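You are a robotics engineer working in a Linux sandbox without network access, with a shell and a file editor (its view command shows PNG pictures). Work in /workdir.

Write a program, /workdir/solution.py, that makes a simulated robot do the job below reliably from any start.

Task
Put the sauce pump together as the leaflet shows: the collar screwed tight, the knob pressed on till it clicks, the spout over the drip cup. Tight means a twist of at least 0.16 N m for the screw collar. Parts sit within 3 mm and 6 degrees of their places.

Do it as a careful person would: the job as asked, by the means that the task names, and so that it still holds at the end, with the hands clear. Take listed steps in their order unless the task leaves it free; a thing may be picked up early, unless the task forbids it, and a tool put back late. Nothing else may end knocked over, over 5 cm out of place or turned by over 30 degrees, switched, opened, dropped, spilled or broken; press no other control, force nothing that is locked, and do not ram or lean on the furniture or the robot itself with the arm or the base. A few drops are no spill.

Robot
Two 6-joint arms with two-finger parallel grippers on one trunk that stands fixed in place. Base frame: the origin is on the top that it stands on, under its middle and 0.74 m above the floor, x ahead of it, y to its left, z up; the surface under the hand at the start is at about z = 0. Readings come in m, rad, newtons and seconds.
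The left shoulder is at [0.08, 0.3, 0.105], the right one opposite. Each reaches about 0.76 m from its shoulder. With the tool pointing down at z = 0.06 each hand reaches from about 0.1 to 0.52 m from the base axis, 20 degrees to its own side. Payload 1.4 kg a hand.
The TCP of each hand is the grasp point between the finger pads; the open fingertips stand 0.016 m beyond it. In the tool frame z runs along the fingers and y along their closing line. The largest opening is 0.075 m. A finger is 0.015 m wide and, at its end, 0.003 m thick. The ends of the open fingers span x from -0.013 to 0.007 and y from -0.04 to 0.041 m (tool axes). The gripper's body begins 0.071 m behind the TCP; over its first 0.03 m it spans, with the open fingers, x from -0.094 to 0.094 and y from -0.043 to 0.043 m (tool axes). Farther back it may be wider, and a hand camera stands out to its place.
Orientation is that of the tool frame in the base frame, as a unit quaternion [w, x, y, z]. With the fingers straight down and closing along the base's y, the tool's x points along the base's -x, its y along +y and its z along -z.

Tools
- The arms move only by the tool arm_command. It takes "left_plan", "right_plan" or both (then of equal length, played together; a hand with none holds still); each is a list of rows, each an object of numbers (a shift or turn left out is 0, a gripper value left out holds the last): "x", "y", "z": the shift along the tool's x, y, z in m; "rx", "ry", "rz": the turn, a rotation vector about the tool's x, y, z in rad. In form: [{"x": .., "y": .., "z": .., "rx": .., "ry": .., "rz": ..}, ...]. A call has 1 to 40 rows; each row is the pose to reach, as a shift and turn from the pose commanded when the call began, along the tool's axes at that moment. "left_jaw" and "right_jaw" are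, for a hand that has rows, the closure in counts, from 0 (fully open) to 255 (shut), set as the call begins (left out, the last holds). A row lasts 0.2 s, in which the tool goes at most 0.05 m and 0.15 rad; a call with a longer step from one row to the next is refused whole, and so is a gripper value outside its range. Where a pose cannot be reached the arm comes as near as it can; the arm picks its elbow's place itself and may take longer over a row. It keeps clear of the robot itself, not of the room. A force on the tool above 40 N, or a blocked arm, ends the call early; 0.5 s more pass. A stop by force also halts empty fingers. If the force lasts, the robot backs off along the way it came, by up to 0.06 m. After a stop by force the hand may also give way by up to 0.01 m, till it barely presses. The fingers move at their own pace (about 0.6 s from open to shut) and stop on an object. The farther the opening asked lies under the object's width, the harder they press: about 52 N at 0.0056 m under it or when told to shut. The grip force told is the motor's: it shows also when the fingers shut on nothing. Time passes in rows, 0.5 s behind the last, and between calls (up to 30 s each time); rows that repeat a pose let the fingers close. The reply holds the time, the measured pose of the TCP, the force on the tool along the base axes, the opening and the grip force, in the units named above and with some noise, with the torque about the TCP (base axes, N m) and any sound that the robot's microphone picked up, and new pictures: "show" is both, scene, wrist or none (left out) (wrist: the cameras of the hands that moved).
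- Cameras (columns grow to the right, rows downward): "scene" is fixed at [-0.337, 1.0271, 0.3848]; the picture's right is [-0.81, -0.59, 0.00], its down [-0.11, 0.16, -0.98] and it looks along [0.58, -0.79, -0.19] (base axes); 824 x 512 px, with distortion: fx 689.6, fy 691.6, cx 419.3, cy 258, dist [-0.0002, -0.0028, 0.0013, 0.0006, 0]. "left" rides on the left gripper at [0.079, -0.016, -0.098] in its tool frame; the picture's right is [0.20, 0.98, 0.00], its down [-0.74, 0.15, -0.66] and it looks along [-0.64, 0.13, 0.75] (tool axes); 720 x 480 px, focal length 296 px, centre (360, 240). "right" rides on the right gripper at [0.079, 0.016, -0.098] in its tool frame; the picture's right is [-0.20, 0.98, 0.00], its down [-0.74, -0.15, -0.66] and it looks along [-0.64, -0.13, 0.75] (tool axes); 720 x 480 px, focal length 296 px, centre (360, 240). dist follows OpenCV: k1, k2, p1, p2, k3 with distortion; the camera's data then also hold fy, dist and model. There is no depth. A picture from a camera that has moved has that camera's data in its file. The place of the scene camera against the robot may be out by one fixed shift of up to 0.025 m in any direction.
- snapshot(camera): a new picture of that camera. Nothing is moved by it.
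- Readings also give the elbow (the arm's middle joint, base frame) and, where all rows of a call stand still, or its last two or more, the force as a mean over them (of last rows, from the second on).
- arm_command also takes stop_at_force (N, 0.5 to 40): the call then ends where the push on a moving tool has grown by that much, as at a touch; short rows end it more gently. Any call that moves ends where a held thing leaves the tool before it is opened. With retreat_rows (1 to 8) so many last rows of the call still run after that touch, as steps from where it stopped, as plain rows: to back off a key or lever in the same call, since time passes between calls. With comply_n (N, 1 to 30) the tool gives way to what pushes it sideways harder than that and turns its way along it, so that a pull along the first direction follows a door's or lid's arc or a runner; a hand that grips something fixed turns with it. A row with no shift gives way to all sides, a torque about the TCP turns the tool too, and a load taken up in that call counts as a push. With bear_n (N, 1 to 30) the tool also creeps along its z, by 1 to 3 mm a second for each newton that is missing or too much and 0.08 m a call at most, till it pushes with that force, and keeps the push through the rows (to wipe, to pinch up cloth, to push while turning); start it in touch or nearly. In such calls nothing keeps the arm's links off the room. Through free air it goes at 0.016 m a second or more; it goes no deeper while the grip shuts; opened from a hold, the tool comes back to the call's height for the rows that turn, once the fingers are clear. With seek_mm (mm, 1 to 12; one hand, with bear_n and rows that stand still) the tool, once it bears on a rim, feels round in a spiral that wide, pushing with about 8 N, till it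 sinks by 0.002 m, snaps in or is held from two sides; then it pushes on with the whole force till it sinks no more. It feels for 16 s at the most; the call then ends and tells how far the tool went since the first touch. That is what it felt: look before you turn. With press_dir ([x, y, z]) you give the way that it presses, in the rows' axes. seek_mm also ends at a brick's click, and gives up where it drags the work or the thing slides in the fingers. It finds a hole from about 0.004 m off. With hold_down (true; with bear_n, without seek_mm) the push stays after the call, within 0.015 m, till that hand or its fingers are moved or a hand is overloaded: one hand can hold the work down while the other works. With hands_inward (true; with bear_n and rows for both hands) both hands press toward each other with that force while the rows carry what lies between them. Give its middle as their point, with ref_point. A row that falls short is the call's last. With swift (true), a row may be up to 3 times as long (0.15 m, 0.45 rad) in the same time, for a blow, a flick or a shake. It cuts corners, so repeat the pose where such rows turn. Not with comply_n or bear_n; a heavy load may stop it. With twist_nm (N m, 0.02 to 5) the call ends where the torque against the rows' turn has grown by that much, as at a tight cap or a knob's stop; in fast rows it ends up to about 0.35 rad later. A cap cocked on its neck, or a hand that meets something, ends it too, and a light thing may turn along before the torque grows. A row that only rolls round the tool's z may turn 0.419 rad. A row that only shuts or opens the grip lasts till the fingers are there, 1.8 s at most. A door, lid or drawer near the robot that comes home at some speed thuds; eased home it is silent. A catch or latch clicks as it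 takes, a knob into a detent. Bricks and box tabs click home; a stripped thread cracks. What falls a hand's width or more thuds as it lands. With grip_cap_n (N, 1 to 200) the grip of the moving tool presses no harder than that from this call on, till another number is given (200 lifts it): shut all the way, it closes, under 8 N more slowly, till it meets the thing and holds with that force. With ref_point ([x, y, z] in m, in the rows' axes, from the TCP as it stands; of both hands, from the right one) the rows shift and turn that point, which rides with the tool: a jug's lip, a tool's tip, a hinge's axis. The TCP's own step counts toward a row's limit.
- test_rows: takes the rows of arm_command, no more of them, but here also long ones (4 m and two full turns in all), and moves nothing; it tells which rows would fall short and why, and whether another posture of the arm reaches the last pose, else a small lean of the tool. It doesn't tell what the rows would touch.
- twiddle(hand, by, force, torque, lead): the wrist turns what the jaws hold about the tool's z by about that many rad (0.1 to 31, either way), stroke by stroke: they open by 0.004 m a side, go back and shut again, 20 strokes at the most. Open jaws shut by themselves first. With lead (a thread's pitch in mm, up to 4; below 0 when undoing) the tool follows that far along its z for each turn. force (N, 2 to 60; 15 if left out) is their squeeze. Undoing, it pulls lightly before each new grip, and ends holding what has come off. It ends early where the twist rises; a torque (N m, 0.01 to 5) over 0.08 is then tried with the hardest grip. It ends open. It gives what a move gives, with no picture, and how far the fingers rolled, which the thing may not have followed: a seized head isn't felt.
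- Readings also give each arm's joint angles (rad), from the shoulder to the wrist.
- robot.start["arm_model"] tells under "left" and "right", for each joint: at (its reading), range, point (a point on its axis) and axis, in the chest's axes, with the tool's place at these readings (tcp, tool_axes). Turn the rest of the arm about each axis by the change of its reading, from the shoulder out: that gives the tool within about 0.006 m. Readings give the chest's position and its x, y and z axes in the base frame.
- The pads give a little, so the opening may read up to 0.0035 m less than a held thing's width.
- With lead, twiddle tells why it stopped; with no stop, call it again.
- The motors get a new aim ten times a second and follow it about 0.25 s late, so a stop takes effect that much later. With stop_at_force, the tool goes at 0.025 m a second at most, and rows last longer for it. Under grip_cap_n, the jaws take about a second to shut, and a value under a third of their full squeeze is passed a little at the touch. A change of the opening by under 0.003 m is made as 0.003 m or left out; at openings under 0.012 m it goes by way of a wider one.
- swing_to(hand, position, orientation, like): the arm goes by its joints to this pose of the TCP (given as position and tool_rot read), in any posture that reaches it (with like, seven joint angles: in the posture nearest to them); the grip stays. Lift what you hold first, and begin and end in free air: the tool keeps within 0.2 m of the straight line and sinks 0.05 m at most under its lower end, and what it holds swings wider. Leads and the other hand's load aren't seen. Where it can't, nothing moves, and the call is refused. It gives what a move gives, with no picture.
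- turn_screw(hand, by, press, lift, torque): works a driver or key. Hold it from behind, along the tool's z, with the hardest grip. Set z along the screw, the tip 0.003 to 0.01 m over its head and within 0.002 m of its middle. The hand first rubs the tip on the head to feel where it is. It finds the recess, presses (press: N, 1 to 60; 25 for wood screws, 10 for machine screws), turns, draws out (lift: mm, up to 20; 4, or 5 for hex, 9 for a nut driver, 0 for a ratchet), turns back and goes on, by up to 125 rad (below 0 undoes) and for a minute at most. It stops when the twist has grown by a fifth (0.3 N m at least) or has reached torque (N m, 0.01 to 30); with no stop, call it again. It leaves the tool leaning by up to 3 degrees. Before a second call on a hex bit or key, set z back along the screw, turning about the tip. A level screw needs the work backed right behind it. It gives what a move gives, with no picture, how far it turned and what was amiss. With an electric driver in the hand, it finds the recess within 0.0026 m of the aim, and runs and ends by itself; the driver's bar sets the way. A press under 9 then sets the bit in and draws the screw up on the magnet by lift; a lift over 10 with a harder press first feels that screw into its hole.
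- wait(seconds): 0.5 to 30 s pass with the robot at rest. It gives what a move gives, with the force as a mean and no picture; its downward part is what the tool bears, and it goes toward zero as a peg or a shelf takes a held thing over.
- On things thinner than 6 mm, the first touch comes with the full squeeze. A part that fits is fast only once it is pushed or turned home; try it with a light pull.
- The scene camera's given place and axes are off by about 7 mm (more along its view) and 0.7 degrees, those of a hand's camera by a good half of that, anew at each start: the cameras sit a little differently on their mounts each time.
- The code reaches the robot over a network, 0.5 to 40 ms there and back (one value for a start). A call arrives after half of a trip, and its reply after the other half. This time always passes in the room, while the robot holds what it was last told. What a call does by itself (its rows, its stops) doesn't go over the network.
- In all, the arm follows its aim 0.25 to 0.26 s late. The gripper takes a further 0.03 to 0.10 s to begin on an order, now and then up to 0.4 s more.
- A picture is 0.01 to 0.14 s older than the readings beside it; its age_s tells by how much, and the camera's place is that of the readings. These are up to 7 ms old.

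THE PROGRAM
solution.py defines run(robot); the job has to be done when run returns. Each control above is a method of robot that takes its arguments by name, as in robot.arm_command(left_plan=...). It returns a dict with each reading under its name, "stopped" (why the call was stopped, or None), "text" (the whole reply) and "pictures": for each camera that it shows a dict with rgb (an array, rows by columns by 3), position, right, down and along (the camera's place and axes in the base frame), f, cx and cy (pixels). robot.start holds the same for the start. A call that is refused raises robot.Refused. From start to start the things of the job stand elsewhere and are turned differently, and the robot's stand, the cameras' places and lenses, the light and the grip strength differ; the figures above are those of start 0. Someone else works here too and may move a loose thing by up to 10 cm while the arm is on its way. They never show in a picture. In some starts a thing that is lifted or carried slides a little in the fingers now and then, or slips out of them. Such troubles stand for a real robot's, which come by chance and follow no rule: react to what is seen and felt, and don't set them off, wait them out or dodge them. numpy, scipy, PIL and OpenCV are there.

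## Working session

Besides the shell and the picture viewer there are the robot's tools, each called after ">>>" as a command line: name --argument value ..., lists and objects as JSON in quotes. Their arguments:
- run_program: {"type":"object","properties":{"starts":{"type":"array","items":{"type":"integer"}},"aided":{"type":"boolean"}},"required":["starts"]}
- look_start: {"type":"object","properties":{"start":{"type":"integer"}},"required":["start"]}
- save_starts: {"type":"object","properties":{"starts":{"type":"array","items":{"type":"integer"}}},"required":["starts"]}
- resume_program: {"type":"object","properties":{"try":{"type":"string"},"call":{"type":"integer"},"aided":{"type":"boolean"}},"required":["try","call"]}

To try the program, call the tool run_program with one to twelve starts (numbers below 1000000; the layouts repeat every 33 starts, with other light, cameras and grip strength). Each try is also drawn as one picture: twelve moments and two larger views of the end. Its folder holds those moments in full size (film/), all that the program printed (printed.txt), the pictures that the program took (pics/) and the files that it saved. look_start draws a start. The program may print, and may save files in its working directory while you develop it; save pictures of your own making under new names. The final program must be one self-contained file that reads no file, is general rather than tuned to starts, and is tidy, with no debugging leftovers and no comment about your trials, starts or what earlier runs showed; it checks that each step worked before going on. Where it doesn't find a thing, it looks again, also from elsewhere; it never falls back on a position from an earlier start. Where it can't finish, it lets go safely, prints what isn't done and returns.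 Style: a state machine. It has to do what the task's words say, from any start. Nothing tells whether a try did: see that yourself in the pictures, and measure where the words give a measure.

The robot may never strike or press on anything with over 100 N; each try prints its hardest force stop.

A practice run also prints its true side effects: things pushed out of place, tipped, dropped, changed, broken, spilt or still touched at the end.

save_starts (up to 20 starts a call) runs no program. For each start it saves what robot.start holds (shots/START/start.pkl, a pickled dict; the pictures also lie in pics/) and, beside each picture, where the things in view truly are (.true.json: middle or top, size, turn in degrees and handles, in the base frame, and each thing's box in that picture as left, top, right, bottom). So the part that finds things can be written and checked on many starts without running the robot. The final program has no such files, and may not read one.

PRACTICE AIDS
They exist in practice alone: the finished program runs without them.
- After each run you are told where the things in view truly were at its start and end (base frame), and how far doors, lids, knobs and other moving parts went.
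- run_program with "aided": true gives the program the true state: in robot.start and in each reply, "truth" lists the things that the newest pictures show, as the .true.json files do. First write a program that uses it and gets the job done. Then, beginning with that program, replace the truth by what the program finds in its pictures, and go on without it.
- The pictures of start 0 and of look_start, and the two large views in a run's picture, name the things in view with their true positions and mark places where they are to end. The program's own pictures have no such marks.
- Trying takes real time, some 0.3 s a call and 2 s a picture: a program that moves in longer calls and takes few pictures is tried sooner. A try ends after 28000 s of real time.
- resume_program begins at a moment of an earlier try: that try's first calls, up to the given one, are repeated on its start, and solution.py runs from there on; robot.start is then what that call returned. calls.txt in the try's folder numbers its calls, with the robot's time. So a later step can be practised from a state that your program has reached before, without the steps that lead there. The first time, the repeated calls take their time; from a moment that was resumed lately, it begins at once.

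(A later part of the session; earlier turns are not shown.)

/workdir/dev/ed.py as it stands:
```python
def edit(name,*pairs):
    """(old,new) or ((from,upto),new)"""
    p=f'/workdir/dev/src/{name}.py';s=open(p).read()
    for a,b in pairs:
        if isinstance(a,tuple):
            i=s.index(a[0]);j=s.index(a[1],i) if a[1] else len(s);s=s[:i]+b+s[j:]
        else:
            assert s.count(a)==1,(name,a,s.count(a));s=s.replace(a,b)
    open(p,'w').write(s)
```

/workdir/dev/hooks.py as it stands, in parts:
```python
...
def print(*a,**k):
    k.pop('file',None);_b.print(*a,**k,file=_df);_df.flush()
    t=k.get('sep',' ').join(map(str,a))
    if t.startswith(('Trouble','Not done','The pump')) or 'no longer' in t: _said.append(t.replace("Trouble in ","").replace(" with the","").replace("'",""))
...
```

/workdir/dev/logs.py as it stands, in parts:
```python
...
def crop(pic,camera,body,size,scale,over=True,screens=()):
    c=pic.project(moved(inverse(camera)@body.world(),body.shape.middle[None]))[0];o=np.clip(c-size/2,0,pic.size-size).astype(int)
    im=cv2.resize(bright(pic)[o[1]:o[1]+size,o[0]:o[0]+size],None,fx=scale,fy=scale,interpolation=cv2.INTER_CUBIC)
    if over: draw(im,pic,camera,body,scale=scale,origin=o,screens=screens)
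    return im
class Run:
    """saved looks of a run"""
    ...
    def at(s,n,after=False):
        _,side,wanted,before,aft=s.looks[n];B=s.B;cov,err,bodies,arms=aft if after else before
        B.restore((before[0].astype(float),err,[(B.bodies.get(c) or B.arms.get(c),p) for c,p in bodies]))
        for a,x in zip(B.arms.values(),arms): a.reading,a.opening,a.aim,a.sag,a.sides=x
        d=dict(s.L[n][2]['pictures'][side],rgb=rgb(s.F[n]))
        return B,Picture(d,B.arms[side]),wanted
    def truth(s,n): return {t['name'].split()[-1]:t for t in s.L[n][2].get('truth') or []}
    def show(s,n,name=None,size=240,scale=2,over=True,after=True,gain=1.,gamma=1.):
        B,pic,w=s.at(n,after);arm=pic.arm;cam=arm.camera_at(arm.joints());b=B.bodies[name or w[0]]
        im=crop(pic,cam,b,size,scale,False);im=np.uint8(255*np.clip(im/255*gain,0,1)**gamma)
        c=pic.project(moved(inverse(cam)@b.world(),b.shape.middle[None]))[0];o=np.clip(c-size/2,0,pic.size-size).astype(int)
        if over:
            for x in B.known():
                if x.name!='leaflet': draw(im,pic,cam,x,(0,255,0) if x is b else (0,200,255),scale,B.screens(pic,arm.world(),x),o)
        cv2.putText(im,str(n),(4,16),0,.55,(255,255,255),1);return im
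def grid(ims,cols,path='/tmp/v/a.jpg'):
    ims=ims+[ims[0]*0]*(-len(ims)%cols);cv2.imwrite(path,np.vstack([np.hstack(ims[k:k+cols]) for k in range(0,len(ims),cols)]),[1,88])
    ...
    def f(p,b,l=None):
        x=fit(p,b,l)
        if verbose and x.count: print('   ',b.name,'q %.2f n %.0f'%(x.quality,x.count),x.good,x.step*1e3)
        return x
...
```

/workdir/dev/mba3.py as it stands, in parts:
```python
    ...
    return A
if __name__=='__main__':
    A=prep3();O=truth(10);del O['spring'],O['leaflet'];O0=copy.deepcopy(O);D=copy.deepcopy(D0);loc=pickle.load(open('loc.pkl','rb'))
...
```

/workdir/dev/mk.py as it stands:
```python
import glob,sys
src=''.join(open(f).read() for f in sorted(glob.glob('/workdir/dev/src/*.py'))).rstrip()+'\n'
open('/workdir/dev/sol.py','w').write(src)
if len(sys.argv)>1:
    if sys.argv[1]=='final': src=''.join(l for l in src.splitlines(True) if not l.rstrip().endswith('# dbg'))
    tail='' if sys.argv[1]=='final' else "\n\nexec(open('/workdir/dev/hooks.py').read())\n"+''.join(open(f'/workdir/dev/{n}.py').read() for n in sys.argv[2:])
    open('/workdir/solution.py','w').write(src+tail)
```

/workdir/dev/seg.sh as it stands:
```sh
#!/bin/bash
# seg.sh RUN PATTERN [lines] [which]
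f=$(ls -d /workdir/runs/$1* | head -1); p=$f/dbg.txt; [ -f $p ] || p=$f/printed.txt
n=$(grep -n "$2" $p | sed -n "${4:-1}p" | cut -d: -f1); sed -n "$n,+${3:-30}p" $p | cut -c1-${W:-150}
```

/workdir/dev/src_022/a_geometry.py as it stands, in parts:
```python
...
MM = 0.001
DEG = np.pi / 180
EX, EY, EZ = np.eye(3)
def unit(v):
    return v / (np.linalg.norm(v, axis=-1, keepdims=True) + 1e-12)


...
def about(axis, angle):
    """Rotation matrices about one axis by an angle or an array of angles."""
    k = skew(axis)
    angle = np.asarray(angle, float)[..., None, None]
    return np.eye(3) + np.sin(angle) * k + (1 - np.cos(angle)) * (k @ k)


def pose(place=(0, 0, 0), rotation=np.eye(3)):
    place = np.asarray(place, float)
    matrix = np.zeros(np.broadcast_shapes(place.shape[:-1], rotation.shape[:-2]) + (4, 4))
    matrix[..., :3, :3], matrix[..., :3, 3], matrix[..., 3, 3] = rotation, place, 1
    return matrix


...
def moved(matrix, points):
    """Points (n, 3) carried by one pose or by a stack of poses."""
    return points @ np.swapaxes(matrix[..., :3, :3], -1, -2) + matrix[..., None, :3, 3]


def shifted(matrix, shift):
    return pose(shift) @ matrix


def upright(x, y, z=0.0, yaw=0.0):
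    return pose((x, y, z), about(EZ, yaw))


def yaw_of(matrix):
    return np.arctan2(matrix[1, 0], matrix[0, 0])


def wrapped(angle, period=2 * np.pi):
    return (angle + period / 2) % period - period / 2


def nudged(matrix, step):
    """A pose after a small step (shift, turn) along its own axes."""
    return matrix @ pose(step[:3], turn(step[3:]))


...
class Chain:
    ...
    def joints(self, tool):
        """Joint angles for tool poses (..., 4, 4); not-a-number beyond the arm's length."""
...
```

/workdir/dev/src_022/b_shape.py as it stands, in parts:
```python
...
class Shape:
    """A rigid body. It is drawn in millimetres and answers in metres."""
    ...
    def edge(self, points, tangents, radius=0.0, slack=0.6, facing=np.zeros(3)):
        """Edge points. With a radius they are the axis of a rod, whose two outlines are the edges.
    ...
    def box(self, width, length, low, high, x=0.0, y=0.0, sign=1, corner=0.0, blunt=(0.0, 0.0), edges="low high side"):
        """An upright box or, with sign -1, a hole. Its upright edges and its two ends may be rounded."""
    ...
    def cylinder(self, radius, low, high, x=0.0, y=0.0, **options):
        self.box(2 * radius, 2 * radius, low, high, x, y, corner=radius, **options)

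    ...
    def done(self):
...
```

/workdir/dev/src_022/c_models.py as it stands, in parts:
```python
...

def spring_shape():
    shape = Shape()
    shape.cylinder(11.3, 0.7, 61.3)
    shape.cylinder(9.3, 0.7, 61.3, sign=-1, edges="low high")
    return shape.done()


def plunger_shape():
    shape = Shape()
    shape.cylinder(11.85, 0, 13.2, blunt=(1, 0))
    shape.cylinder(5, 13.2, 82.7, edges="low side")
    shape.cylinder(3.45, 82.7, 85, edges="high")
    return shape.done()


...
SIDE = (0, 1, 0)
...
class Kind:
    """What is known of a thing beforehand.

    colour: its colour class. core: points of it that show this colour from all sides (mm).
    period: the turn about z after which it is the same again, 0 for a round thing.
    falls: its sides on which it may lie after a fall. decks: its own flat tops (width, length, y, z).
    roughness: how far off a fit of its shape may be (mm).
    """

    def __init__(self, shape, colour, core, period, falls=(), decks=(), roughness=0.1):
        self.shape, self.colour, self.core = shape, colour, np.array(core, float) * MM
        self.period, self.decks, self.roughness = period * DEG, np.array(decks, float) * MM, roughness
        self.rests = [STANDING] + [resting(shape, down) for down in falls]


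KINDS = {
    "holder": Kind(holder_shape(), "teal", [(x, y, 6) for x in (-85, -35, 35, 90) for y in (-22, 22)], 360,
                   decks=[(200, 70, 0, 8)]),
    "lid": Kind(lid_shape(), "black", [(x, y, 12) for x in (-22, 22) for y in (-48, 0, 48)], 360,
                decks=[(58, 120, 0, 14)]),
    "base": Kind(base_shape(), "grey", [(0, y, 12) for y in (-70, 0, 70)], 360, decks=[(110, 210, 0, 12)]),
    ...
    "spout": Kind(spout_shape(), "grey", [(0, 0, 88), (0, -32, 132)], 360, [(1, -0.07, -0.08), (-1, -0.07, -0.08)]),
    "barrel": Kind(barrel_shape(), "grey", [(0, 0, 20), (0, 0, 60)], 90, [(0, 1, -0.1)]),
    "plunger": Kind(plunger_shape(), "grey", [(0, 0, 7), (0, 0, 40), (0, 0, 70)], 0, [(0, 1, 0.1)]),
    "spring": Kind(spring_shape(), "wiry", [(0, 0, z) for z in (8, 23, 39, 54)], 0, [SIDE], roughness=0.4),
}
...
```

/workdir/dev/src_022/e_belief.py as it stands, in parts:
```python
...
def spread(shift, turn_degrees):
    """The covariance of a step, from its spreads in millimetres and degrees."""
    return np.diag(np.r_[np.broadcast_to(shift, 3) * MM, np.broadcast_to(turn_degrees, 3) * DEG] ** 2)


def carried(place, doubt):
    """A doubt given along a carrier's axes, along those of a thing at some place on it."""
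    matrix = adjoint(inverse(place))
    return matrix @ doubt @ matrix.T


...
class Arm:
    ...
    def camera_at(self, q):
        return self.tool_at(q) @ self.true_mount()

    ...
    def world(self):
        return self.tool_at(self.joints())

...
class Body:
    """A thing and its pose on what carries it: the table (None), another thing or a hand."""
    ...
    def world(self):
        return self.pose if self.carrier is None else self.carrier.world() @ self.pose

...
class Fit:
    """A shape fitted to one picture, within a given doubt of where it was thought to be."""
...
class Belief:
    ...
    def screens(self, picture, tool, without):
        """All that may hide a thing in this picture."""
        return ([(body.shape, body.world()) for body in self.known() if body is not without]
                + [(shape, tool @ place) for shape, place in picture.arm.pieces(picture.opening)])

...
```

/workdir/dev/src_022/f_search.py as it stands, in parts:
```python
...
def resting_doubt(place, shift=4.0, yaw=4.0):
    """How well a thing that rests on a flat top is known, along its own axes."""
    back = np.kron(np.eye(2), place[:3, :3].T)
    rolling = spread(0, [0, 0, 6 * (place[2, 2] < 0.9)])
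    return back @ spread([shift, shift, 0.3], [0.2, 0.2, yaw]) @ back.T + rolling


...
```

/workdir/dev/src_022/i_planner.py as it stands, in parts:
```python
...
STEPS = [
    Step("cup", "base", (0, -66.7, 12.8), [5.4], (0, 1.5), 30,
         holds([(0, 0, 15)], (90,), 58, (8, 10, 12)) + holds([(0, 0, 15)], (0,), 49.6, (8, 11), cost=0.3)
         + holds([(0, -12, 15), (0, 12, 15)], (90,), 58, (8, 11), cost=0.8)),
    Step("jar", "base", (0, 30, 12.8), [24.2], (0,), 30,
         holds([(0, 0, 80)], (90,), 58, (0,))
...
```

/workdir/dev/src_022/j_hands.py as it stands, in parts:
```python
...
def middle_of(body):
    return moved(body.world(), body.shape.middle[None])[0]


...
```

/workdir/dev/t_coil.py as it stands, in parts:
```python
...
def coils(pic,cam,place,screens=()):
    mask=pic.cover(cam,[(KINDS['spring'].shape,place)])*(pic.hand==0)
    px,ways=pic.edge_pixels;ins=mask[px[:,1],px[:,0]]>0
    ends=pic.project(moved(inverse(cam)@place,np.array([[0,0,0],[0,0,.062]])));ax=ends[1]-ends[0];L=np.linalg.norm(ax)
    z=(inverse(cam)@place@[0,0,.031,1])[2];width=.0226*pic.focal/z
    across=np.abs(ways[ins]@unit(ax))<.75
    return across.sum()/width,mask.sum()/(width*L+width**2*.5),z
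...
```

```bash
cd /workdir; W=150 dev/seg.sh 022_start8 "ball is in place" 48;  grep -n "barrel\|examined" runs/022_start8/dbg.txt | cut -c1-130 | head -24
```

```text
The ball is in place.
1324 #852 resume
1324 #852 choose
  spring right cost 0.8 tilt 22 relay False
1324 #852 approach
   align [-0.25  1.23  0.8 ] 0.2 hol0.37/71 plu0.71/167 spr0.41/127 rin0.58/80
1333 #857 grasp
   at grip [-1.38 -0.48 -0.37] [ 0.04 -0.14 -0.02] plu0.68/130 spr0.34/145 rin0.54/91
   opening 22.8 of 22.6 10.1
1338 #860 lift
   held [ 2.2  -2.76  1.77 -1.62 -1.05 -0.08] spr0.33/99 plu0.72/130 rin0.57/88 hold 0.28/0.29
1340 #862 carry
1347 #865 insert
   align [-0.08  0.68 -0.53] 0.5 spr0.33/104 bas0.55/65 jar0.69/47 lid0.57/261 bar0.37/201 hold 0.27/0.27
   align [-1.02 -1.1  -0.88] 0.6 spr0.32/106 bas0.58/69 jar0.70/48 lid0.57/260 bar0.35/204 hold 0.28/0.29
   align [ 0.26  0.26 -0.46] 0.1 spr0.33/106 bas0.55/63 jar0.69/42 lid0.57/259 bar0.37/207 hold 0.27/0.27
   to 100.5: 100.2 [-0.1   0.29] [-0.11 -0.05 -0.05] 0.5 N
   to 96.2: 96.8 [-0.37  0.99] [ 0.05 -0.1  -0.04] 0.2 N
   seen 96.5 spr0.29/99 bas0.59/69 jar0.70/46 lid0.56/267 bar0.32/212
   to 72.0: 81.4 [13.87 19.48] [ 4.07 -3.3  -0.35] 1.9 N
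   to 77.4: 80.5 [14.8  21.63] [ 4.86 -3.56 -0.39] 3.4 N
   to 76.5: 80.4 [15.02 22.14] [ 5.18 -3.93 -0.38] 4.4 N
   to 108.0: 108.5 [14.7  21.84] [ 5.27 -3.72 -0.75] -4.0 N
    spr0.06/107 bas0.58/65 jar0.64/46 lid0.56/262 bar0.35/205 hold 0.04/0.15
Trouble in 'insert' with the spring: it seems to have slid in the fingers
1379 #882 take_up
   examined 0.05/0.16 [-3.97  0.56 -5.51  0.64 27.11 -1.17]
1390 #893 resume
1390 #893 carry
1393 #896 insert
    spr0.15/85 hol0.52/75 jar0.73/38 lid0.43/279 bar0.38/169 hold 0.10/0.17
Trouble in 'insert' with the spring: it seems to have slid in the fingers
1396 #899 take_up
   examined 0.11/0.18 [-24.62   0.38  -4.02  -0.57  15.51  -0.15]
1406 #910 resume
1406 #910 carry
1410 #913 insert
    spr0.00/37 jar0.66/34 lid0.61/334 bar0.20/185 hold -0.01/0.17
Trouble in 'insert' with the spring: it seems to have slid in the fingers
1413 #916 take_up
   examined -0.07/0.30 [-0.26 -0.17 -3.92  0.67 -1.42 -1.3 ]
1424 #927 resume
1424 #927 carry
1428 #930 insert
    spr0.11/90 jar0.69/45 lid0.61/336 bar0.21/173 hold 0.10/0.16
Trouble in 'insert' with the spring: it seems to have slid in the fingers
1430 #933 take_up
   examined 0.02/0.14 [14.95 -0.1   1.18  0.2  32.3   0.78]
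1441 #944 resume
110:  barrel left cost 1.8 tilt 23 relay False
167:Trouble in 'insert' with the barrel: it does not go in
169:   examined 0.32/0.36 [-0.05  0.01 -0.06  0.71  1.77  1.51]
219:Trouble in 'insert' with the barrel: it does not go in
221:   examined 0.26/0.34 [ 0.24 -0.12 -0.04  0.03  3.38 -0.61]
235:  barrel left cost 1.7 tilt 22 relay False
295:Trouble in 'insert' with the barrel: it does not go in
297:   examined 0.31/0.38 [ 0.26  0.04 -0.27  0.61  1.65  0.5 ]
346:Trouble in 'insert' with the barrel: it does not go in
348:   examined 0.31/0.35 [ 0.41 -0.26 -0.84 -0.25  2.27 -0.55]
361:  barrel left cost 1.7 tilt 22 relay False
417:Trouble in 'insert' with the barrel: it does not go in
419:   examined 0.33/0.37 [ 0.29 -0.39 -0.45 -0.64  1.71 -2.11]
468:Trouble in 'insert' with the barrel: it does not go in
470:   examined 0.32/0.37 [ 0.47 -0.19 -0.73  0.15  1.99 -0.67]
473:Trouble in 'carry' with the barrel: stopped in row 9 (left hand): the held thing left the tool; the commanded pose is now the 
478:  found barrel [-10.35   4.77  51.85] [-0. -0.  1.]
481:  barrel left cost 1.8 tilt 23 relay False
492:Trouble in 'carry' with the barrel: it seems to have slid in the fingers
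494:Trouble in 'take_up' with the barrel: stopped in row 8 (left hand): the held thing left the tool; the commanded pose is now th
499:  found barrel [ -2.17 109.56  19.68] [0.66 0.75 0.09]
502:  barrel left cost 3.3 tilt 40 relay False
528:The barrel is in place.
576:   examined 0.05/0.16 [-3.97  0.56 -5.51  0.64 27.11 -1.17]
```

```bash
cd /workdir/dev; cat > x.py <<'E'
from logs import *
R=Run('022_start8');L=R.L
for n in range(872,882):
    name,k,r=L[n]
    if name!='arm_command': print(n,name,{x:(t['centre'],t['tilt']) for x,t in R.truth(n).items() if x in('spring','barrel','base')});continue
    print(n,len(k['right_plan']),np.array(list(k['right_plan'][-1].values()))*1e3,r['right_joint angles'],r['right_position'],r['right_wrist_force'],r['right_ft_torque'],r['stopped'])
print(L[876][2]['left_position'],L[876][2]['left_joint angles'])
E
python x.py
```

```text
872 snapshot {'base': ([0.254, -0.028, 0.019], 0), 'barrel': ([0.259, 0.025, 0.085], 0), 'spring': ([0.257, 0.022, 0.176], 2)}
873 8 [ 1.35 -0.28  3.82  0.    0.   -0.  ] [0.981, 0.276, 0.0, 1.244, 1.297, 1.517, 0.073] [0.2552, 0.0129, 0.1899] [3.0, 3.1, 2.2] [0.01, 0.03, 0.04] None
874 12 [ 1.51 -0.01  4.1   1.16  2.41  1.71] [0.981, 0.271, 0.0, 1.265, 1.279, 1.517, 0.075] [0.2549, 0.0134, 0.1865] [2.5, 2.8, 2.0] [-0.05, 0.05, 0.02] None
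875 snapshot {'base': ([0.254, -0.028, 0.019], 0), 'barrel': ([0.259, 0.025, 0.085], 0), 'spring': ([0.256, 0.023, 0.168], 2)}
876 15 [  8.18  -0.07  22.4  -17.65   0.06   2.89] [0.981, 0.241, 0.0, 1.389, 1.098, 1.525, 0.077] [0.2664, 0.0279, 0.1697] [0.6, -0.4, 1.5] [0.03, -0.05, 0.01] None
877 34 [-19.28   0.96   2.44   3.14 -90.79  -3.21] [0.979, 0.23, 0.0, 1.408, 1.073, 1.524, 0.079] [0.2671, 0.0293, 0.1685] [2.2, 2.4, 4.2] [-0.1, 0.05, 0.01] None
878 9 [ -0.92   0.19   1.7   -4.51 -13.63   1.21] [0.981, 0.225, 0.0, 1.419, 1.063, 1.525, 0.079] [0.267, 0.0295, 0.1682] [2.5, 2.3, 6.7] [-0.1, 0.06, 0.09] None
879 12 [ -9.73   2.59 -27.74   3.12  11.66  -0.5 ] [0.981, 0.248, 0.0, 1.276, 1.18, 1.524, 0.084] [0.267, 0.0293, 0.1964] [-1.5, -2.4, -1.9] [0.03, -0.06, 0.0] None
880 test_rows {'base': ([0.254, -0.028, 0.019], 0), 'barrel': ([0.258, 0.023, 0.085], 0), 'spring': ([0.265, 0.034, 0.186], 32)}
881 9 [15.86 -3.13 -7.7  15.49 93.56 -2.28] [0.979, 0.284, 0.0, 1.213, 1.321, 1.522, 0.072] [0.2558, 0.0124, 0.1952] [3.0, 3.1, 2.8] [0.01, 0.04, 0.01] None
[0.2591, 0.3321, 0.2617] [-0.162, -0.386, 0.0, 1.585, 1.45, 1.573, 0.019]
```

```bash
cd /workdir/dev; cat > t_err.py <<'E'
from logs import *
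# t_err.py part runs.. : error of the part against its goal carrier, along the camera's level sight / across / up
name=sys.argv[1];car={s.name:s.carrier for s in STEPS}[name]
for run in sys.argv[2:]:
    R=Run(run);o=[];k=list(KINDS).index(name)
    for n in sorted(R.looks):
        c=R.looks[n][4][2][k][0];T=R.truth(n)
        if c==car and o: break
        if not(c in('left','right') or R.looks[n][2]==[name]) or name not in T: continue
        B,pic,_=R.at(n,True);b=B.bodies[name];arm=pic.arm;e=middle_of(b)-T[name]['centre']
        near=np.linalg.norm((middle_of(b)-middle_of(B.bodies[car]))[:2])<.08 and car in T
        if near: e=e-(middle_of(B.bodies[car])-T[car]['centre'])
        s=about(EZ,np.arctan2(*(b.world()-arm.camera_at(arm.joints()))[1::-1,3]));e=s.T@e*1e3
        o.append('%s%d(%.1f %.1f %.1f)'%(('G' if near else 'H') if c in('left','right') else '',n,*e))
    print(run[4:],' '.join(o[:3]+o[3:][-5:] if len(o)<14 else o[:9]))
E
python t_err.py spring 022_start{3,10,14,8,19} 020_start{3,10,14,8}
python - <<'E'
from logs import *
R=Run('022_start8');ims=[R.show(n,'spring',170,1.88,over=o) for n in (862,872,875) for o in (False,True)][:4]
R=Run('022_start10');n=[n for n in R.looks if R.looks[n][4][2][-1][0] in('left','right')];ims+=[R.show(k,'spring',170,1.88,over=o) for k in (n[0],n[-1]) for o in (False,True)];grid(ims,4)
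E
```

```text
start3 237(1.3 0.7 -0.2) 239(1.8 0.7 -0.2) H244(2.5 0.5 0.4) G247(1.1 0.1 0.1) G250(1.6 -0.3 0.3) G252(2.0 -0.1 -0.5) G256(1.3 -0.2 -0.1)
start10 155(1.6 -0.1 -1.0) 159(0.0 -0.6 -0.8) 637(2.2 0.5 -1.5) G647(1.2 -1.5 -0.6) G650(2.3 -1.0 -0.7) G652(1.8 -1.5 -1.7) G654(2.0 -1.5 -1.1) G658(2.2 -1.4 -1.7)
start14 253(2.9 -2.8 -0.3) 255(2.9 -2.8 -0.4) H260(3.5 -2.0 -1.2) G263(3.1 -0.3 -1.1) G266(2.7 -0.4 -1.4) G268(2.4 -0.6 -1.2) G272(3.7 -0.9 -2.2)
start8 855(3.0 -3.1 -0.7) 857(3.1 -3.0 -0.8) H862(4.9 -2.2 -1.4) G865(2.8 0.1 -1.3) G868(3.3 0.2 -2.5) G870(3.7 0.6 -2.9) G872(3.9 0.6 -2.5) G875(3.9 0.2 -2.5) G882(10.3 0.1 -10.4)
start19 325(4.5 4.4 -0.5) 327(4.8 4.1 -0.8) 329(4.9 4.0 -1.0) G350(2.1 0.6 -0.2) G356(2.6 0.6 -0.6) G358(2.2 0.4 -0.9) G360(1.7 1.1 -0.5) G364(1.2 0.0 -2.4)
start3 280(1.7 0.6 -0.2) 282(2.3 0.5 -0.2) 284(2.5 0.5 -0.2) H289(3.5 0.9 0.1) G292(1.7 0.3 0.8) G295(1.2 0.2 0.1) G298(1.0 -0.0 0.3) G303(2.2 0.1 -0.3)
start10 325(-0.2 0.8 -0.8) 327(-0.2 0.8 -0.8) H337(0.3 1.7 -1.0) G340(1.9 0.1 -0.6) G343(1.5 -0.3 -1.5) G346(1.6 0.0 -1.3) G354(1.5 -0.5 -1.3)
start14 255(1.7 -2.9 -0.3) 257(1.8 -2.9 -0.5) H262(3.2 -2.0 -0.9) G265(1.2 -1.4 -0.1) G268(1.5 -0.8 -0.5) G271(1.1 -0.7 -0.7) G277(1.6 -0.5 -1.5)
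start8 290(3.4 -4.1 -0.8) 292(3.7 -4.1 -0.8) H297(5.1 -3.7 -0.4) 324(5.6 -4.0 -0.4) 326(5.9 -3.8 -0.3) H331(4.6 -3.3 0.6) G383(0.2 -1.3 -3.1) G386(0.2 -0.5 -2.9) G388(-0.5 1.3 -2.7)
```

View /tmp/v/a.jpg

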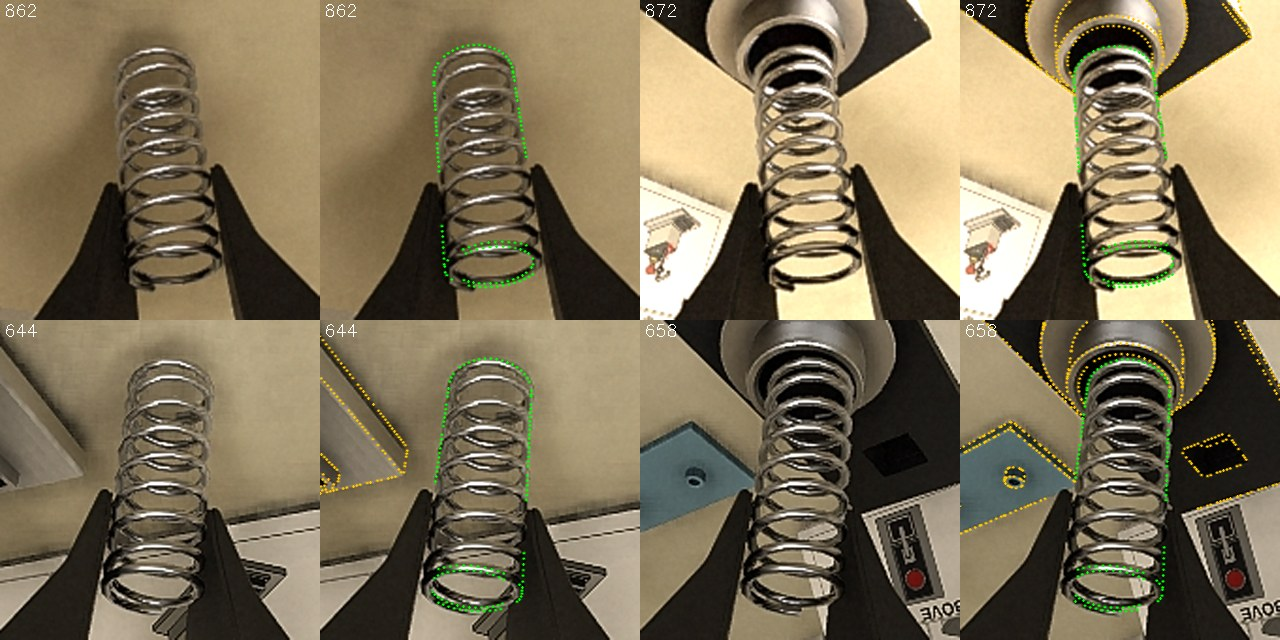

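```bash
cd /workdir/dev; grep -n -i "helix\|spring" mba3.py mba4.py | head -8; cat > t_helix.py <<'E'
from logs import *
def helix(R=10.3,r=1.,N=7.5,z0=1.,z1=61.,hand=1):
    s=Shape();s.cylinder(11.3,0,62,edges="");s.cylinder(11.05,0,62,sign=-1,edges="")
    a=np.linspace(0,N*2*np.pi,330);p=np.c_[R*np.cos(a),hand*R*np.sin(a),z0+(z1-z0)*a/a[-1]]
    s.edge(p,np.gradient(p,axis=0),r,3);return s.done()
def best(pic,B,b,shape,step=30):
    arm=pic.arm;cam=arm.camera_at(arm.joints());scr=B.screens(pic,arm.world(),b);o=[]
    for a in range(0,360,step):
        p=b.world()@upright(0,0,0,a*DEG);f=Fit(pic,cam,shape,p,scr,spread(1.5,[1.2,1.2,12]));o.append((f.quality,a,nudged(p,f.step)))
    return max(o,key=lambda x:x[0]),o
if __name__=='__main__':
  ims=[]
  for run,n in (('022_start8',862),('022_start10',644),('022_start14',260),('022_start3',244)):
    R=Run(run);B,pic,_=R.at(n,True);b=B.bodies['spring'];t=time.time()
    for hand in (-1,1):
        H=helix(hand=hand);(q,a,p),o=best(pic,B,b,H);print(run,hand,a,np.array([x[0] for x in o]),(moved(p,H.middle[None])[0]-R.truth(n)['spring']['centre'])*1e3,time.time()-t)
    c=Body('x',H);c.pose=p;ims.append(crop(pic,pic.arm.camera_at(pic.arm.joints()),c,160,3))
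  grid(ims[:2],2)
E
python t_helix.py
```

```text
mba3.py:19:    A=prep3();O=truth(10);del O['spring'],O['leaflet'];O0=copy.deepcopy(O);D=copy.deepcopy(D0);loc=pickle.load(open('loc.pkl','rb'))
mba4.py:4:O['spring']=O0['spring'].copy();O0['spout']=O['spout'].copy();best=[]
mba4.py:5:B=[a for a in A if a['what'].endswith('spring')]
mba4.py:8:        S={'spring':build('spring',{**D['spring'],'n':n,'ph':ph},Shape,np)};sc=[]
mba4.py:10:            v=seen(a['pic'],a['T'],'spring',S,O,a['mask'])
mba4.py:13:print(sorted(best)[-6:]);D['spring'].update(n=max(best)[1],ph=max(best)[2]);Dp=copy.deepcopy(D)
mba4.py:14:fixed={('lid','w'),('lid','l'),('lid','h'),('base','w'),('base','l'),('jar','h'),('jar','l'),('barrel','h'),('plunger','h'),('spring','n')}
mba4.py:17:print(step_between(O0['spring'],O['spring'])*1e3,moved(inverse(O['holder']),moved(O['spout'],np.array([[0,0,0],[0,0,.05]])))*1e3)
022_start8 -1 330 [0.15 0.15 0.16 0.14 0.09 0.15 0.15 0.12 0.15 0.12 0.12 0.16] [ 3.55 -3.73  0.92] 0.5357232093811035
022_start8 1 30 [0.25 0.25 0.23 0.23 0.23 0.24 0.21 0.22 0.22 0.23 0.23 0.23] [ 0.31 -3.88 -3.13] 1.0037775039672852
022_start10 -1 90 [0.13 0.13 0.12 0.14 0.09 0.1  0.12 0.11 0.05 0.11 0.05 0.06] [ 4.78  0.49 -2.31] 0.5484497547149658
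022_start10 1 0 [0.21 0.2  0.2  0.18 0.18 0.18 0.18 0.19 0.2  0.18 0.19 0.19] [ 1.98 -1.04  1.71] 1.0458121299743652
022_start14 -1 0 [0.11 0.07 0.09 0.1  0.1  0.1  0.07 0.1  0.07 0.09 0.09 0.07] [ 0.13 -2.59  1.64] 0.5087802410125732
022_start14 1 180 [0.16 0.11 0.16 0.17 0.15 0.18 0.19 0.16 0.17 0.16 0.16 0.18] [ 0.25 -3.4  -1.65] 1.009936809539795
022_start3 -1 270 [0.09 0.08 0.1  0.11 0.1  0.01 0.12 0.11 0.14 0.17 0.1  0.08] [4.44 2.   1.01] 0.5769853591918945
022_start3 1 300 [0.33 0.33 0.32 0.32 0.32 0.32 0.32 0.32 0.33 0.32 0.33 0.33] [ 1.76 -0.74 -0.41] 1.1201989650726318
```

View /tmp/v/a.jpg

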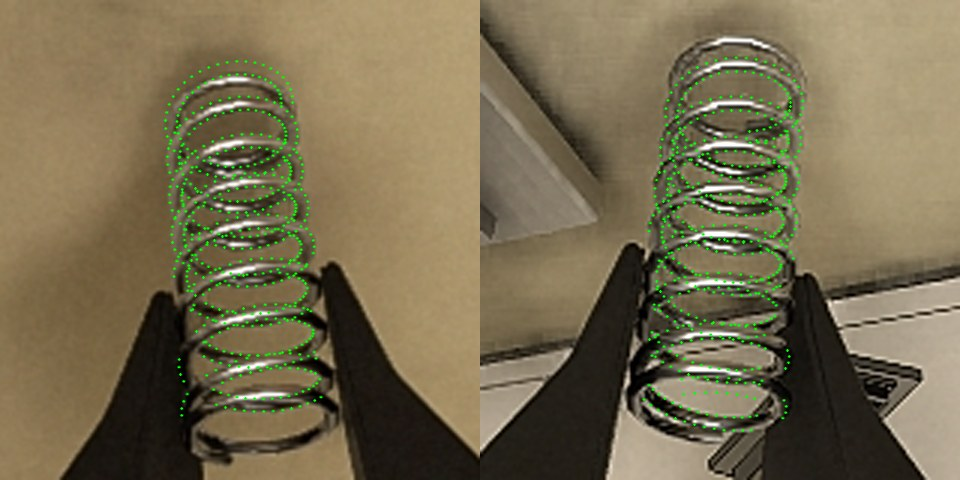

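```bash
cd /workdir/dev; cat > t_helix.py <<'E'
from logs import *
def helix(N=8,d=.75,R=10.5,r=1.,z0=1.,z1=61.,dead=0.):
    s=Shape();s.cylinder(11.3,0,62,edges="");s.cylinder(11.05,0,62,sign=-1,edges="")
    t=np.linspace(0,N,330);a=t*2*np.pi;p=np.c_[R*np.cos(a),R*np.sin(a),np.interp(t,[0,d,N-d,N],[z0,z0+dead*d,z1-dead*d,z1])]
    s.edge(p,np.gradient(p,axis=0),r,3);return s.done()
D=[]
for run,n in (('022_start8',857),('022_start10',637),('022_start14',255),('022_start3',239),('020_start3',284),('020_start10',327)):
    R=Run(run);B,pic,_=R.at(n,True);b=B.bodies['spring'];t=R.truth(n)['spring'];arm=pic.arm;cam=arm.camera_at(arm.joints())
    p=b.world();s=unit((p-cam)[:3,3]*[1,1,0]);D.append((pic,cam,upright(*(p[:2,3]-.001*s[:2]),0,t['yaw']*DEG),B.screens(pic,arm.world(),b)[-3:]))
def score(H,ph=0,ret=False):
    F=[Fit(pic,cam,H,p@upright(0,0,0,ph*DEG),scr,spread([1,1,.3],[.2,.2,1])) for pic,cam,p,scr in D]
    return F if ret else np.mean([f.quality for f in F])
if __name__=='__main__':
    o=[]
    for N in (7,7.5,8,8.5,9):
        for d in (.01,.5,.75,1):
            H=helix(N,d)
            for ph in (0,90,180,270): o.append((round(score(H,ph),3),N,d,ph))
    print(sorted(o)[::-1][:8])
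E
python t_helix.py
```

```text
[(np.float64(0.268), 7.5, 0.01, 0), (np.float64(0.26), 7.5, 0.01, 270), (np.float64(0.256), 8.5, 0.5, 90), (np.float64(0.248), 9, 0.75, 0), (np.float64(0.243), 9, 0.75, 90), (np.float64(0.24), 8.5, 0.5, 180), (np.float64(0.208), 8.5, 0.5, 0), (np.float64(0.208), 7.5, 0.01, 180)]
```

```bash
cd /workdir/dev; cat > x.py <<'E'
from t_helix import *
ims=[]
for k in (1,3):
    pic,cam,p,scr=D[k];c=Body('x',KINDS['spring'].shape);c.pose=p;ims.append(crop(pic,cam,c,120,4,False))
R=Run('022_start3');ims.append(R.show(244,'spring',160,3,over=False))
cv2.imwrite('/tmp/v/a.jpg',np.hstack(ims),[1,92])
E
python x.py
```

```text
(no output)
```

View /tmp/v/a.jpg

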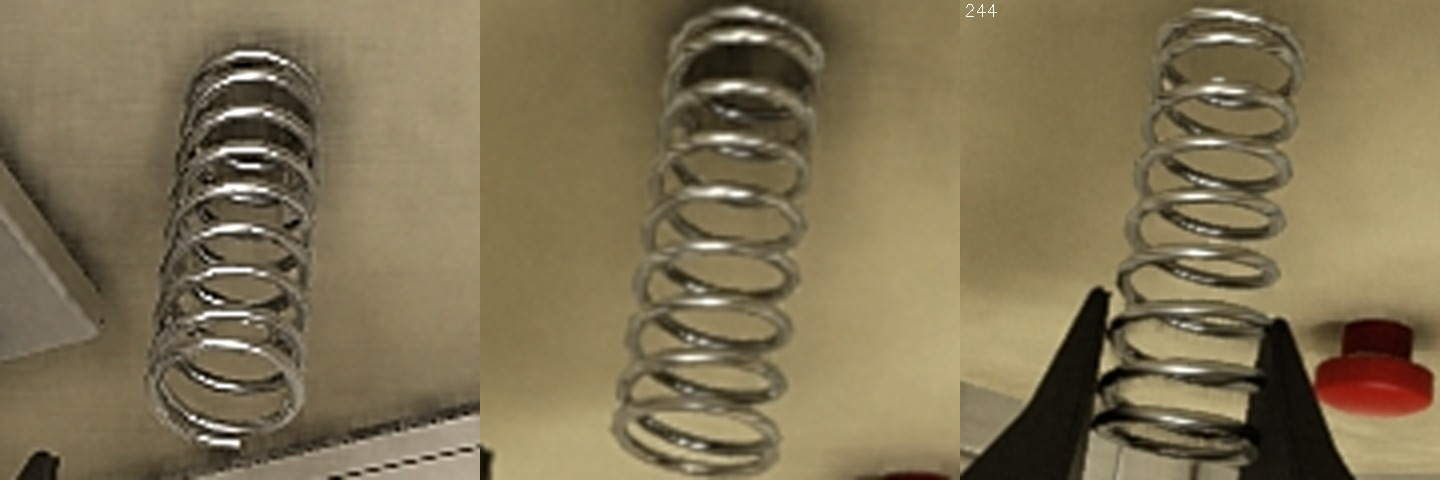

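```bash
cd /workdir/dev; cat > x.py <<'E'
from t_helix import *
from scipy.optimize import minimize
for x0 in ([9,1,10.5,1,1,61,2,0],[8,.4,10.5,1,1,61,2,-20],[8.5,.7,10.5,1,1,61,2,110]):
    sc=np.array([.15,.15,.3,.15,.4,.4,.7,20]);f=lambda u:-score(helix(*(x0+u*sc)[:7]),(x0+u*sc)[7])
    r=minimize(f,np.zeros(8),method='Nelder-Mead',options=dict(maxfev=220,initial_simplex=np.r_[np.zeros((1,8)),np.eye(8)]));print(f(np.zeros(8)),r.fun,x0+r.x*sc,flush=True)
E
python x.py
```

```text
-0.2656197891649546 -0.3961262273153321 [ 9.06  1.05 10.51  0.69  1.09 61.22  2.36  9.96]
-0.042519320183905744 -0.27369041777909336 [  8.08   0.5   10.22   0.73   1.31  61.23   2.8  -24.12]
-0.27338122121977315 -0.3906522246301371 [  8.49   0.72  10.52   0.69   1.5   61.1    2.62 109.54]
```

```bash
cd /workdir/dev; cat > x.py <<'E'
from ed import edit
edit('c_models',
(('def spring_shape():','def plunger_shape():'),'''def key_shape():
    """The barrel's key, and without edges the round parts that hide it."""
    shape = Shape()
    shape.cylinder(15.6, 0, 76, edges="")
    shape.box(33, 33, 76, 86, edges="low side")
    shape.cylinder(24, 86, 92, edges="")
    return shape.done()


def spring_shape(coiled):
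    """The spring as a plain tube, which is the same at any turn, or else with its coils."""
    shape, turns = Shape(), np.linspace(0, 9, 360)
    shape.cylinder(11.2, 0.7, 61.3, edges="" if coiled else "low high side")
    shape.cylinder(10.95 if coiled else 9.3, 0.7, 61.3, sign=-1, edges="" if coiled else "low high")
    if coiled:
        wire = np.c_[about(EZ, 2 * np.pi * turns)[:, :2, 0] * 10.5, np.interp(turns, (0, 1, 8, 9), (1, 3.2, 58.9, 61.1))]
        shape.edge(wire, np.gradient(wire, axis=0), 0.72, 2.5)
    return shape.done()


'''),
('''    roughness: how far off a fit of its shape may be (mm).
''','''    roughness: how far off a fit of its shape may be (mm). mark: edges that show its turn only from close by.
'''),
('decks=(), roughness=0.1):\n','decks=(), roughness=0.1, mark=None):\n'),
('self.shape, self.colour, self.core = shape, colour, np.array(core, float) * MM','self.shape, self.mark, self.colour, self.core = shape, mark, colour, np.array(core, float) * MM'),
('90, [(0, 1, -0.1)]),','90, [(0, 1, -0.1)], mark=key_shape()),'),
('''Kind(spring_shape(), "wiry", [(0, 0, z) for z in (8, 23, 39, 54)], 0, [SIDE], roughness=0.4),''','''Kind(spring_shape(False), "wiry", [(0, 0, z) for z in (8, 23, 39, 54)], 0, [SIDE], roughness=0.25,
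                   mark=spring_shape(True)),'''))
E
python x.py; python mk.py; cat > x.py <<'E'
from logs import *
H=KINDS['spring'].mark;k=list(KINDS).index('spring')
for run in ['022_start%d'%s for s in (3,10,14,8,19)]+['020_start%d'%s for s in (3,10,14)]:
    R=Run(run);ns=[n for n in sorted(R.looks) if R.looks[n][2]==['spring'] or R.looks[n][4][2][k][0] in('left','right')];o=[]
    for n in ns[:8]:
        B,pic,_=R.at(n,True);b=B.bodies['spring'];T=R.truth(n)
        if 'spring' not in T or b.carrier is B.bodies['barrel']: continue
        arm=pic.arm;cam=arm.camera_at(arm.joints());scr=B.screens(pic,arm.world(),b);F=[]
        s=about(EZ,np.arctan2(*(b.world()-cam)[1::-1,3]))
        if b.carrier is None:
            d=resting_doubt(b.world(),1.2,12)
            for a in range(0,360,30):
                p=b.world()@upright(0,0,0,a*DEG);f=Fit(pic,cam,H,p,scr,d);F.append((f.quality,nudged(p,f.step)))
            q,p=max(F,key=lambda x:x[0]);o.append('%.2f/%.2f yaw%.0f%s'%(q,np.median([x[0] for x in F]),wrapped(yaw_of(p)/DEG-T['spring']['yaw'],360),(s.T@(moved(p,H.middle[None])[0]-middle_of(b))*1e3).round(1)))
        else:
            p=b.world();p=p@upright(0,0,0,T['spring']['yaw']*DEG-yaw_of(p));f=Fit(pic,cam,H,p,scr,spread(1.5,[1.5,1.5,5]));p=nudged(p,f.step);c=B.bodies['barrel']
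            if 'barrel' in T and np.linalg.norm((p-c.world())[:2,3])<.06: o.append('G%.2f%s'%(f.quality,(s.T@(moved(p,H.middle[None])[0]-T['spring']['centre']-middle_of(c)+T['barrel']['centre'])*1e3).round(1)))
    print(run[4:],' '.join(o),flush=True)
E
python x.py
```

```text
start3 0.40/0.35 yaw24[ 1.9  0.1 -0.1] 0.35/0.32 yaw10[ 0.9 -0.1 -0.3] G0.22[ 1.3 -0.  -0.2] G0.21[ 1.6  0.1 -1. ] G0.20[ 1.2  0.1 -0.5]
start10 0.14/0.12 yaw-46[0.5 0.9 0. ] 0.09/0.07 yaw-166[0.9 0.9 0. ] 0.38/0.32 yaw-24[ 0.2 -0.6  0.3] 0.34/0.28 yaw10[ 0.2 -0.3  0.7] G0.26[ 0.2 -1.4  0.2] G0.24[ 1.1 -0.8  0.2] G0.26[ 0.3 -1.2 -0.5]
start14 0.29/0.25 yaw18[-0.1  0.3 -0.1] 0.28/0.24 yaw-2[-0.2  0.3 -0.2] G0.22[ 4.1 -0.3 -2.1] G0.22[ 2.9 -0.3 -1.9] G0.22[ 3.  -0.7 -2. ] G0.21[ 2.6 -0.6 -1.9]
start8 0.38/0.34 yaw18[0.7 0.3 0.2] 0.39/0.34 yaw13[0.4 0.2 0.5] G0.26[ 2.6  0.  -0.8] G0.22[ 2.9  0.1 -1.8] G0.24[ 3.2  0.4 -2.1] G0.25[ 3.3  0.5 -1.6] G0.25[ 3.3  0.1 -1.7]
start19 0.26/0.24 yaw28[ 0.1 -0.2 -0.5] 0.29/0.27 yaw31[ 0.1 -0.1 -0.5] 0.30/0.27 yaw30[-0.1 -0.  -0.4] G0.19[ 4.   0.5 -1.7] G0.17[ 2.5  0.2 -1.3] G0.20[ 2.3  0.7 -1.3] G0.21[ 2.8  0.9 -1.2]
start3 0.38/0.35 yaw-7[ 1.5  0.1 -0.3] 0.36/0.32 yaw23[ 1.1 -0.2 -0.1] 0.34/0.30 yaw27[ 0.8 -0.  -0.1] G0.19[1.4 0.6 0.5] G0.21[ 0.9  0.6 -0.3] G0.20[ 0.8  0.3 -0. ] G0.24[ 2.2  0.5 -0.6]
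start10 0.38/0.31 yaw35[ 1.1 -0.1  0.2] 0.39/0.33 yaw10[ 0.5 -0.1  0.3] G0.25[0.8 0.4 0.2] G0.26[ 0.6  0.  -0.7] G0.28[ 0.6  0.3 -0.3] G0.21[ 1.1 -0.3 -0.7]
start14 0.30/0.23 yaw-29[ 0.1  0.1 -0.2] 0.27/0.24 yaw-36[ 0.5  0.1 -0.4] G0.21[ 2.6 -1.4 -1.3] G0.22[ 2.  -0.7 -1.3] G0.23[ 1.7 -0.6 -1.4] G0.16[ 1.5 -0.4 -1.7]
```

```bash
cd /workdir/dev; sed -i "s/    print(run\[4:\].*/    print(run[4:],' '.join([x for x in o if x[0]=='G'][:5]))/" t_err.py; for p in plunger ball collar ring knob spout; do echo $p; python t_err.py $p 022_start{3,10,14,8,19} 2>&1 | sed 's/G[0-9]*//g' | paste -sd'|' | cut -c1-520; done
```

```text
plunger
start3 (-0.0 -0.0 0.5) (-0.4 0.0 0.7) (0.1 -0.3 0.5) (0.1 0.0 0.5) (0.1 0.4 0.1)|start10 (-1.6 -0.1 1.6) (-1.1 -0.2 0.8) (-1.4 -0.0 0.0) (-1.2 -0.1 0.0) (-0.8 0.2 -0.3)|start14 (1.7 -0.3 0.1) (1.5 -1.3 0.3) (1.4 -1.2 -0.1) (0.8 -1.1 -0.4) (0.3 -0.6 -0.1)|start8 (-0.1 0.4 1.9) (0.4 0.0 0.7) (0.1 0.2 1.1)|start19 (-0.9 0.0 1.8) (-0.1 -0.1 1.4) (-0.0 0.6 1.3) (-0.2 -0.1 1.5) (0.2 0.5 1.0)
ball
start3 (-0.2 -0.1 0.6) (-0.4 0.3 0.2) (-0.6 0.0 0.6) (-0.6 -0.2 0.7) (-0.8 0.2 0.1)|start10 (1.3 -0.8 -0.9) (0.4 -0.7 -1.0) (1.1 -0.6 -0.7)|start14 (0.6 -0.7 1.6) (1.0 -0.0 0.9) (0.9 -0.6 1.0) (1.2 0.0 0.5)|start8 (0.2 0.3 0.5) (0.9 0.5 0.9) (0.7 0.3 0.1)|start19 (-0.6 0.2 0.9) (0.1 0.2 1.2) (-0.6 -0.2 1.3)
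collar
start3 (-0.2 0.6 1.0) (-0.8 0.3 1.3) (-0.4 -0.6 0.9) (-0.0 -0.2 1.1) (-0.2 0.1 0.6)|start10 (-1.3 -0.7 1.3) (1.1 0.0 0.5) (0.8 -0.0 0.7) (1.0 -0.6 1.3) (0.8 -0.8 0.7)|start14 (-0.7 -0.4 -0.1) (-0.4 -1.2 0.7) (0.2 -0.9 0.6) (-0.3 -1.3 -0.2) (-0.4 -0.3 -0.1)|start8 (-0.1 -0.9 0.4) (-0.5 -1.2 0.5) (-0.7 -1.0 0.6) (-0.1 -0.2 0.1) (-0.3 -0.2 0.6)|start19 (0.6 0.3 0.8) (0.6 0.4 1.3) (0.5 0.1 1.0) (0.3 0.3 1.3) (0.7 -0.0 1.0)
ring
start3 |start10 (-0.3 1.0 0.8) (-0.6 -0.1 0.7) (-0.5 0.1 1.5) (-0.9 -0.1 1.2)|start14 (-0.6 -0.3 1.7) (-1.0 -0.5 1.8) (-0.3 -0.0 1.3) (-0.7 -0.2 1.9) (-0.6 -0.1 2.1)|start8 (-0.0 -0.6 1.3) (-0.6 -1.0 1.3) (-0.7 -1.2 0.8)|start19 (-0.4 0.6 1.1) (-1.3 0.4 1.9) (-1.5 0.2 1.4)
knob
start3 |start10 (-1.7 -1.1 1.3) (-0.9 -1.0 1.0) (-1.9 -0.7 1.6) (-1.4 -1.3 1.2)|start14 (-1.2 -0.4 0.6) (-1.3 -0.9 0.6) (-0.8 0.1 0.4)|start8 (-1.1 0.2 0.6) (-1.4 -0.2 0.8) (-1.8 -0.0 0.9) (-1.3 -0.1 0.4) (-1.3 0.5 0.5)|start19 (-2.6 -1.0 -0.3) (-2.5 -0.0 -0.0) (-1.5 -0.3 0.1) (-2.1 -0.8 -0.8) (-2.2 -1.0 -0.5)
spout
start3 |start10 (-1.8 0.6 -2.4) (2.7 -1.3 -0.8) (2.3 -0.7 -1.0) (2.1 -0.9 -0.0) (2.4 -0.6 -0.3)|start14 (-1.1 0.9 -2.8) (-0.9 0.2 -2.4) (-0.4 0.4 -3.0) (-0.9 0.8 -2.9) (-0.9 1.4 -4.5)|start8 (-2.1 -0.4 -0.4) (-2.1 0.3 -1.0) (-2.6 -0.2 -0.3) (-2.4 -0.1 -0.9) (-2.2 -1.0 -0.8)|start19 (-1.3 0.4 -1.2) (-1.1 -0.2 -1.1) (-1.4 0.2 -1.6) (-1.7 0.2 -1.4)
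```

```bash
cd /workdir/dev; cat > x.py <<'E'
from t_helix import *
k=list(KINDS).index('spring');G=[]
for run in ['022_start%d'%s for s in (3,10,14,8,19)]+['020_start%d'%s for s in (3,10,14)]:
    R=Run(run);ns=[n for n in sorted(R.looks) if R.looks[n][4][2][k][0] in('left','right')]
    for n in ns[1:4]:
        B,pic,_=R.at(n,True);b=B.bodies['spring'];T=R.truth(n);c=B.bodies['barrel']
        if 'spring' not in T or 'barrel' not in T or np.linalg.norm((b.world()-c.world())[:2,3])>.06: continue
        arm=pic.arm;cam=arm.camera_at(arm.joints());s=about(EZ,np.arctan2(*(b.world()-cam)[1::-1,3]));p=b.world();p=p@upright(0,0,0,(T['spring']['yaw']+8)*DEG-yaw_of(p))
        t=T['spring']['centre']+middle_of(c)-T['barrel']['centre']
        G.append((run,pic,cam,shifted(p,(t-middle_of(b))*.7),B.screens(pic,arm.world(),b),s,t,s.T@(middle_of(b)-t)*1e3,T['spring']['tilt'],s.T@p[:3,2]/DEG))
for g in G[::3]: print(g[0],g[7],g[8],g[9][:2])
for R_,r in ((10.5,.72),(10.3,.72),(10.3,.9),(10.4,.85),(10.1,.8)):
    H=helix(9,1,R_,r,1,61.1,2.2);E=[];Q=[]
    for run,pic,cam,p,scr,s,t,*_ in G:
        f=Fit(pic,cam,H,p,scr,carried(pose(-.04*EZ),spread(2,[1.5,1.5,5])));q=nudged(p,f.step);E.append(np.r_[s.T@(moved(q,H.middle[None])[0]-t)*1e3,(s.T@q[:3,2])[:2]/DEG]);Q.append(f.quality)
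    print(R_,r,np.mean(Q),np.mean(E,0),np.std(E,0))
E
python x.py
```

```text
022_start3 [ 1.61 -0.31  0.25] 0 [ 0.32 -0.02]
022_start10 [ 2.32 -1.01 -0.74] 2 [-0.23 -0.49]
022_start14 [ 2.7  -0.39 -1.42] 3 [0.63 0.14]
022_start8 [ 3.26  0.19 -2.53] 3 [ 0.23 -0.83]
022_start19 [ 2.16  0.18 -0.44] 3 [-4.47  0.21]
020_start3 [1.22 0.22 0.06] 1 [0.09 0.35]
020_start10 [ 1.49 -0.26 -1.54] 3 [0.3  0.23]
020_start14 [ 1.45 -0.8  -0.49] 2 [-0.28 -0.31]
10.5 0.72 0.2182061637421468 [ 1.66 -0.21 -0.62  0.35  0.14] [1.02 0.68 0.74 2.85 1.09]
10.3 0.72 0.22175898958715876 [ 0.89 -0.2  -0.09 -0.08  0.15] [0.98 0.59 0.66 2.8  0.96]
10.3 0.9 0.2524980416272539 [ 0.75 -0.23  0.   -0.28  0.16] [0.85 0.58 0.59 2.96 0.84]
10.4 0.85 0.24696643769041524 [ 1.26 -0.2  -0.35  0.08  0.16] [0.92 0.58 0.65 2.92 0.86]
10.1 0.8 0.23720923585996195 [-0.08 -0.24  0.6  -0.77  0.16] [0.8  0.6  0.56 2.88 0.85]
```

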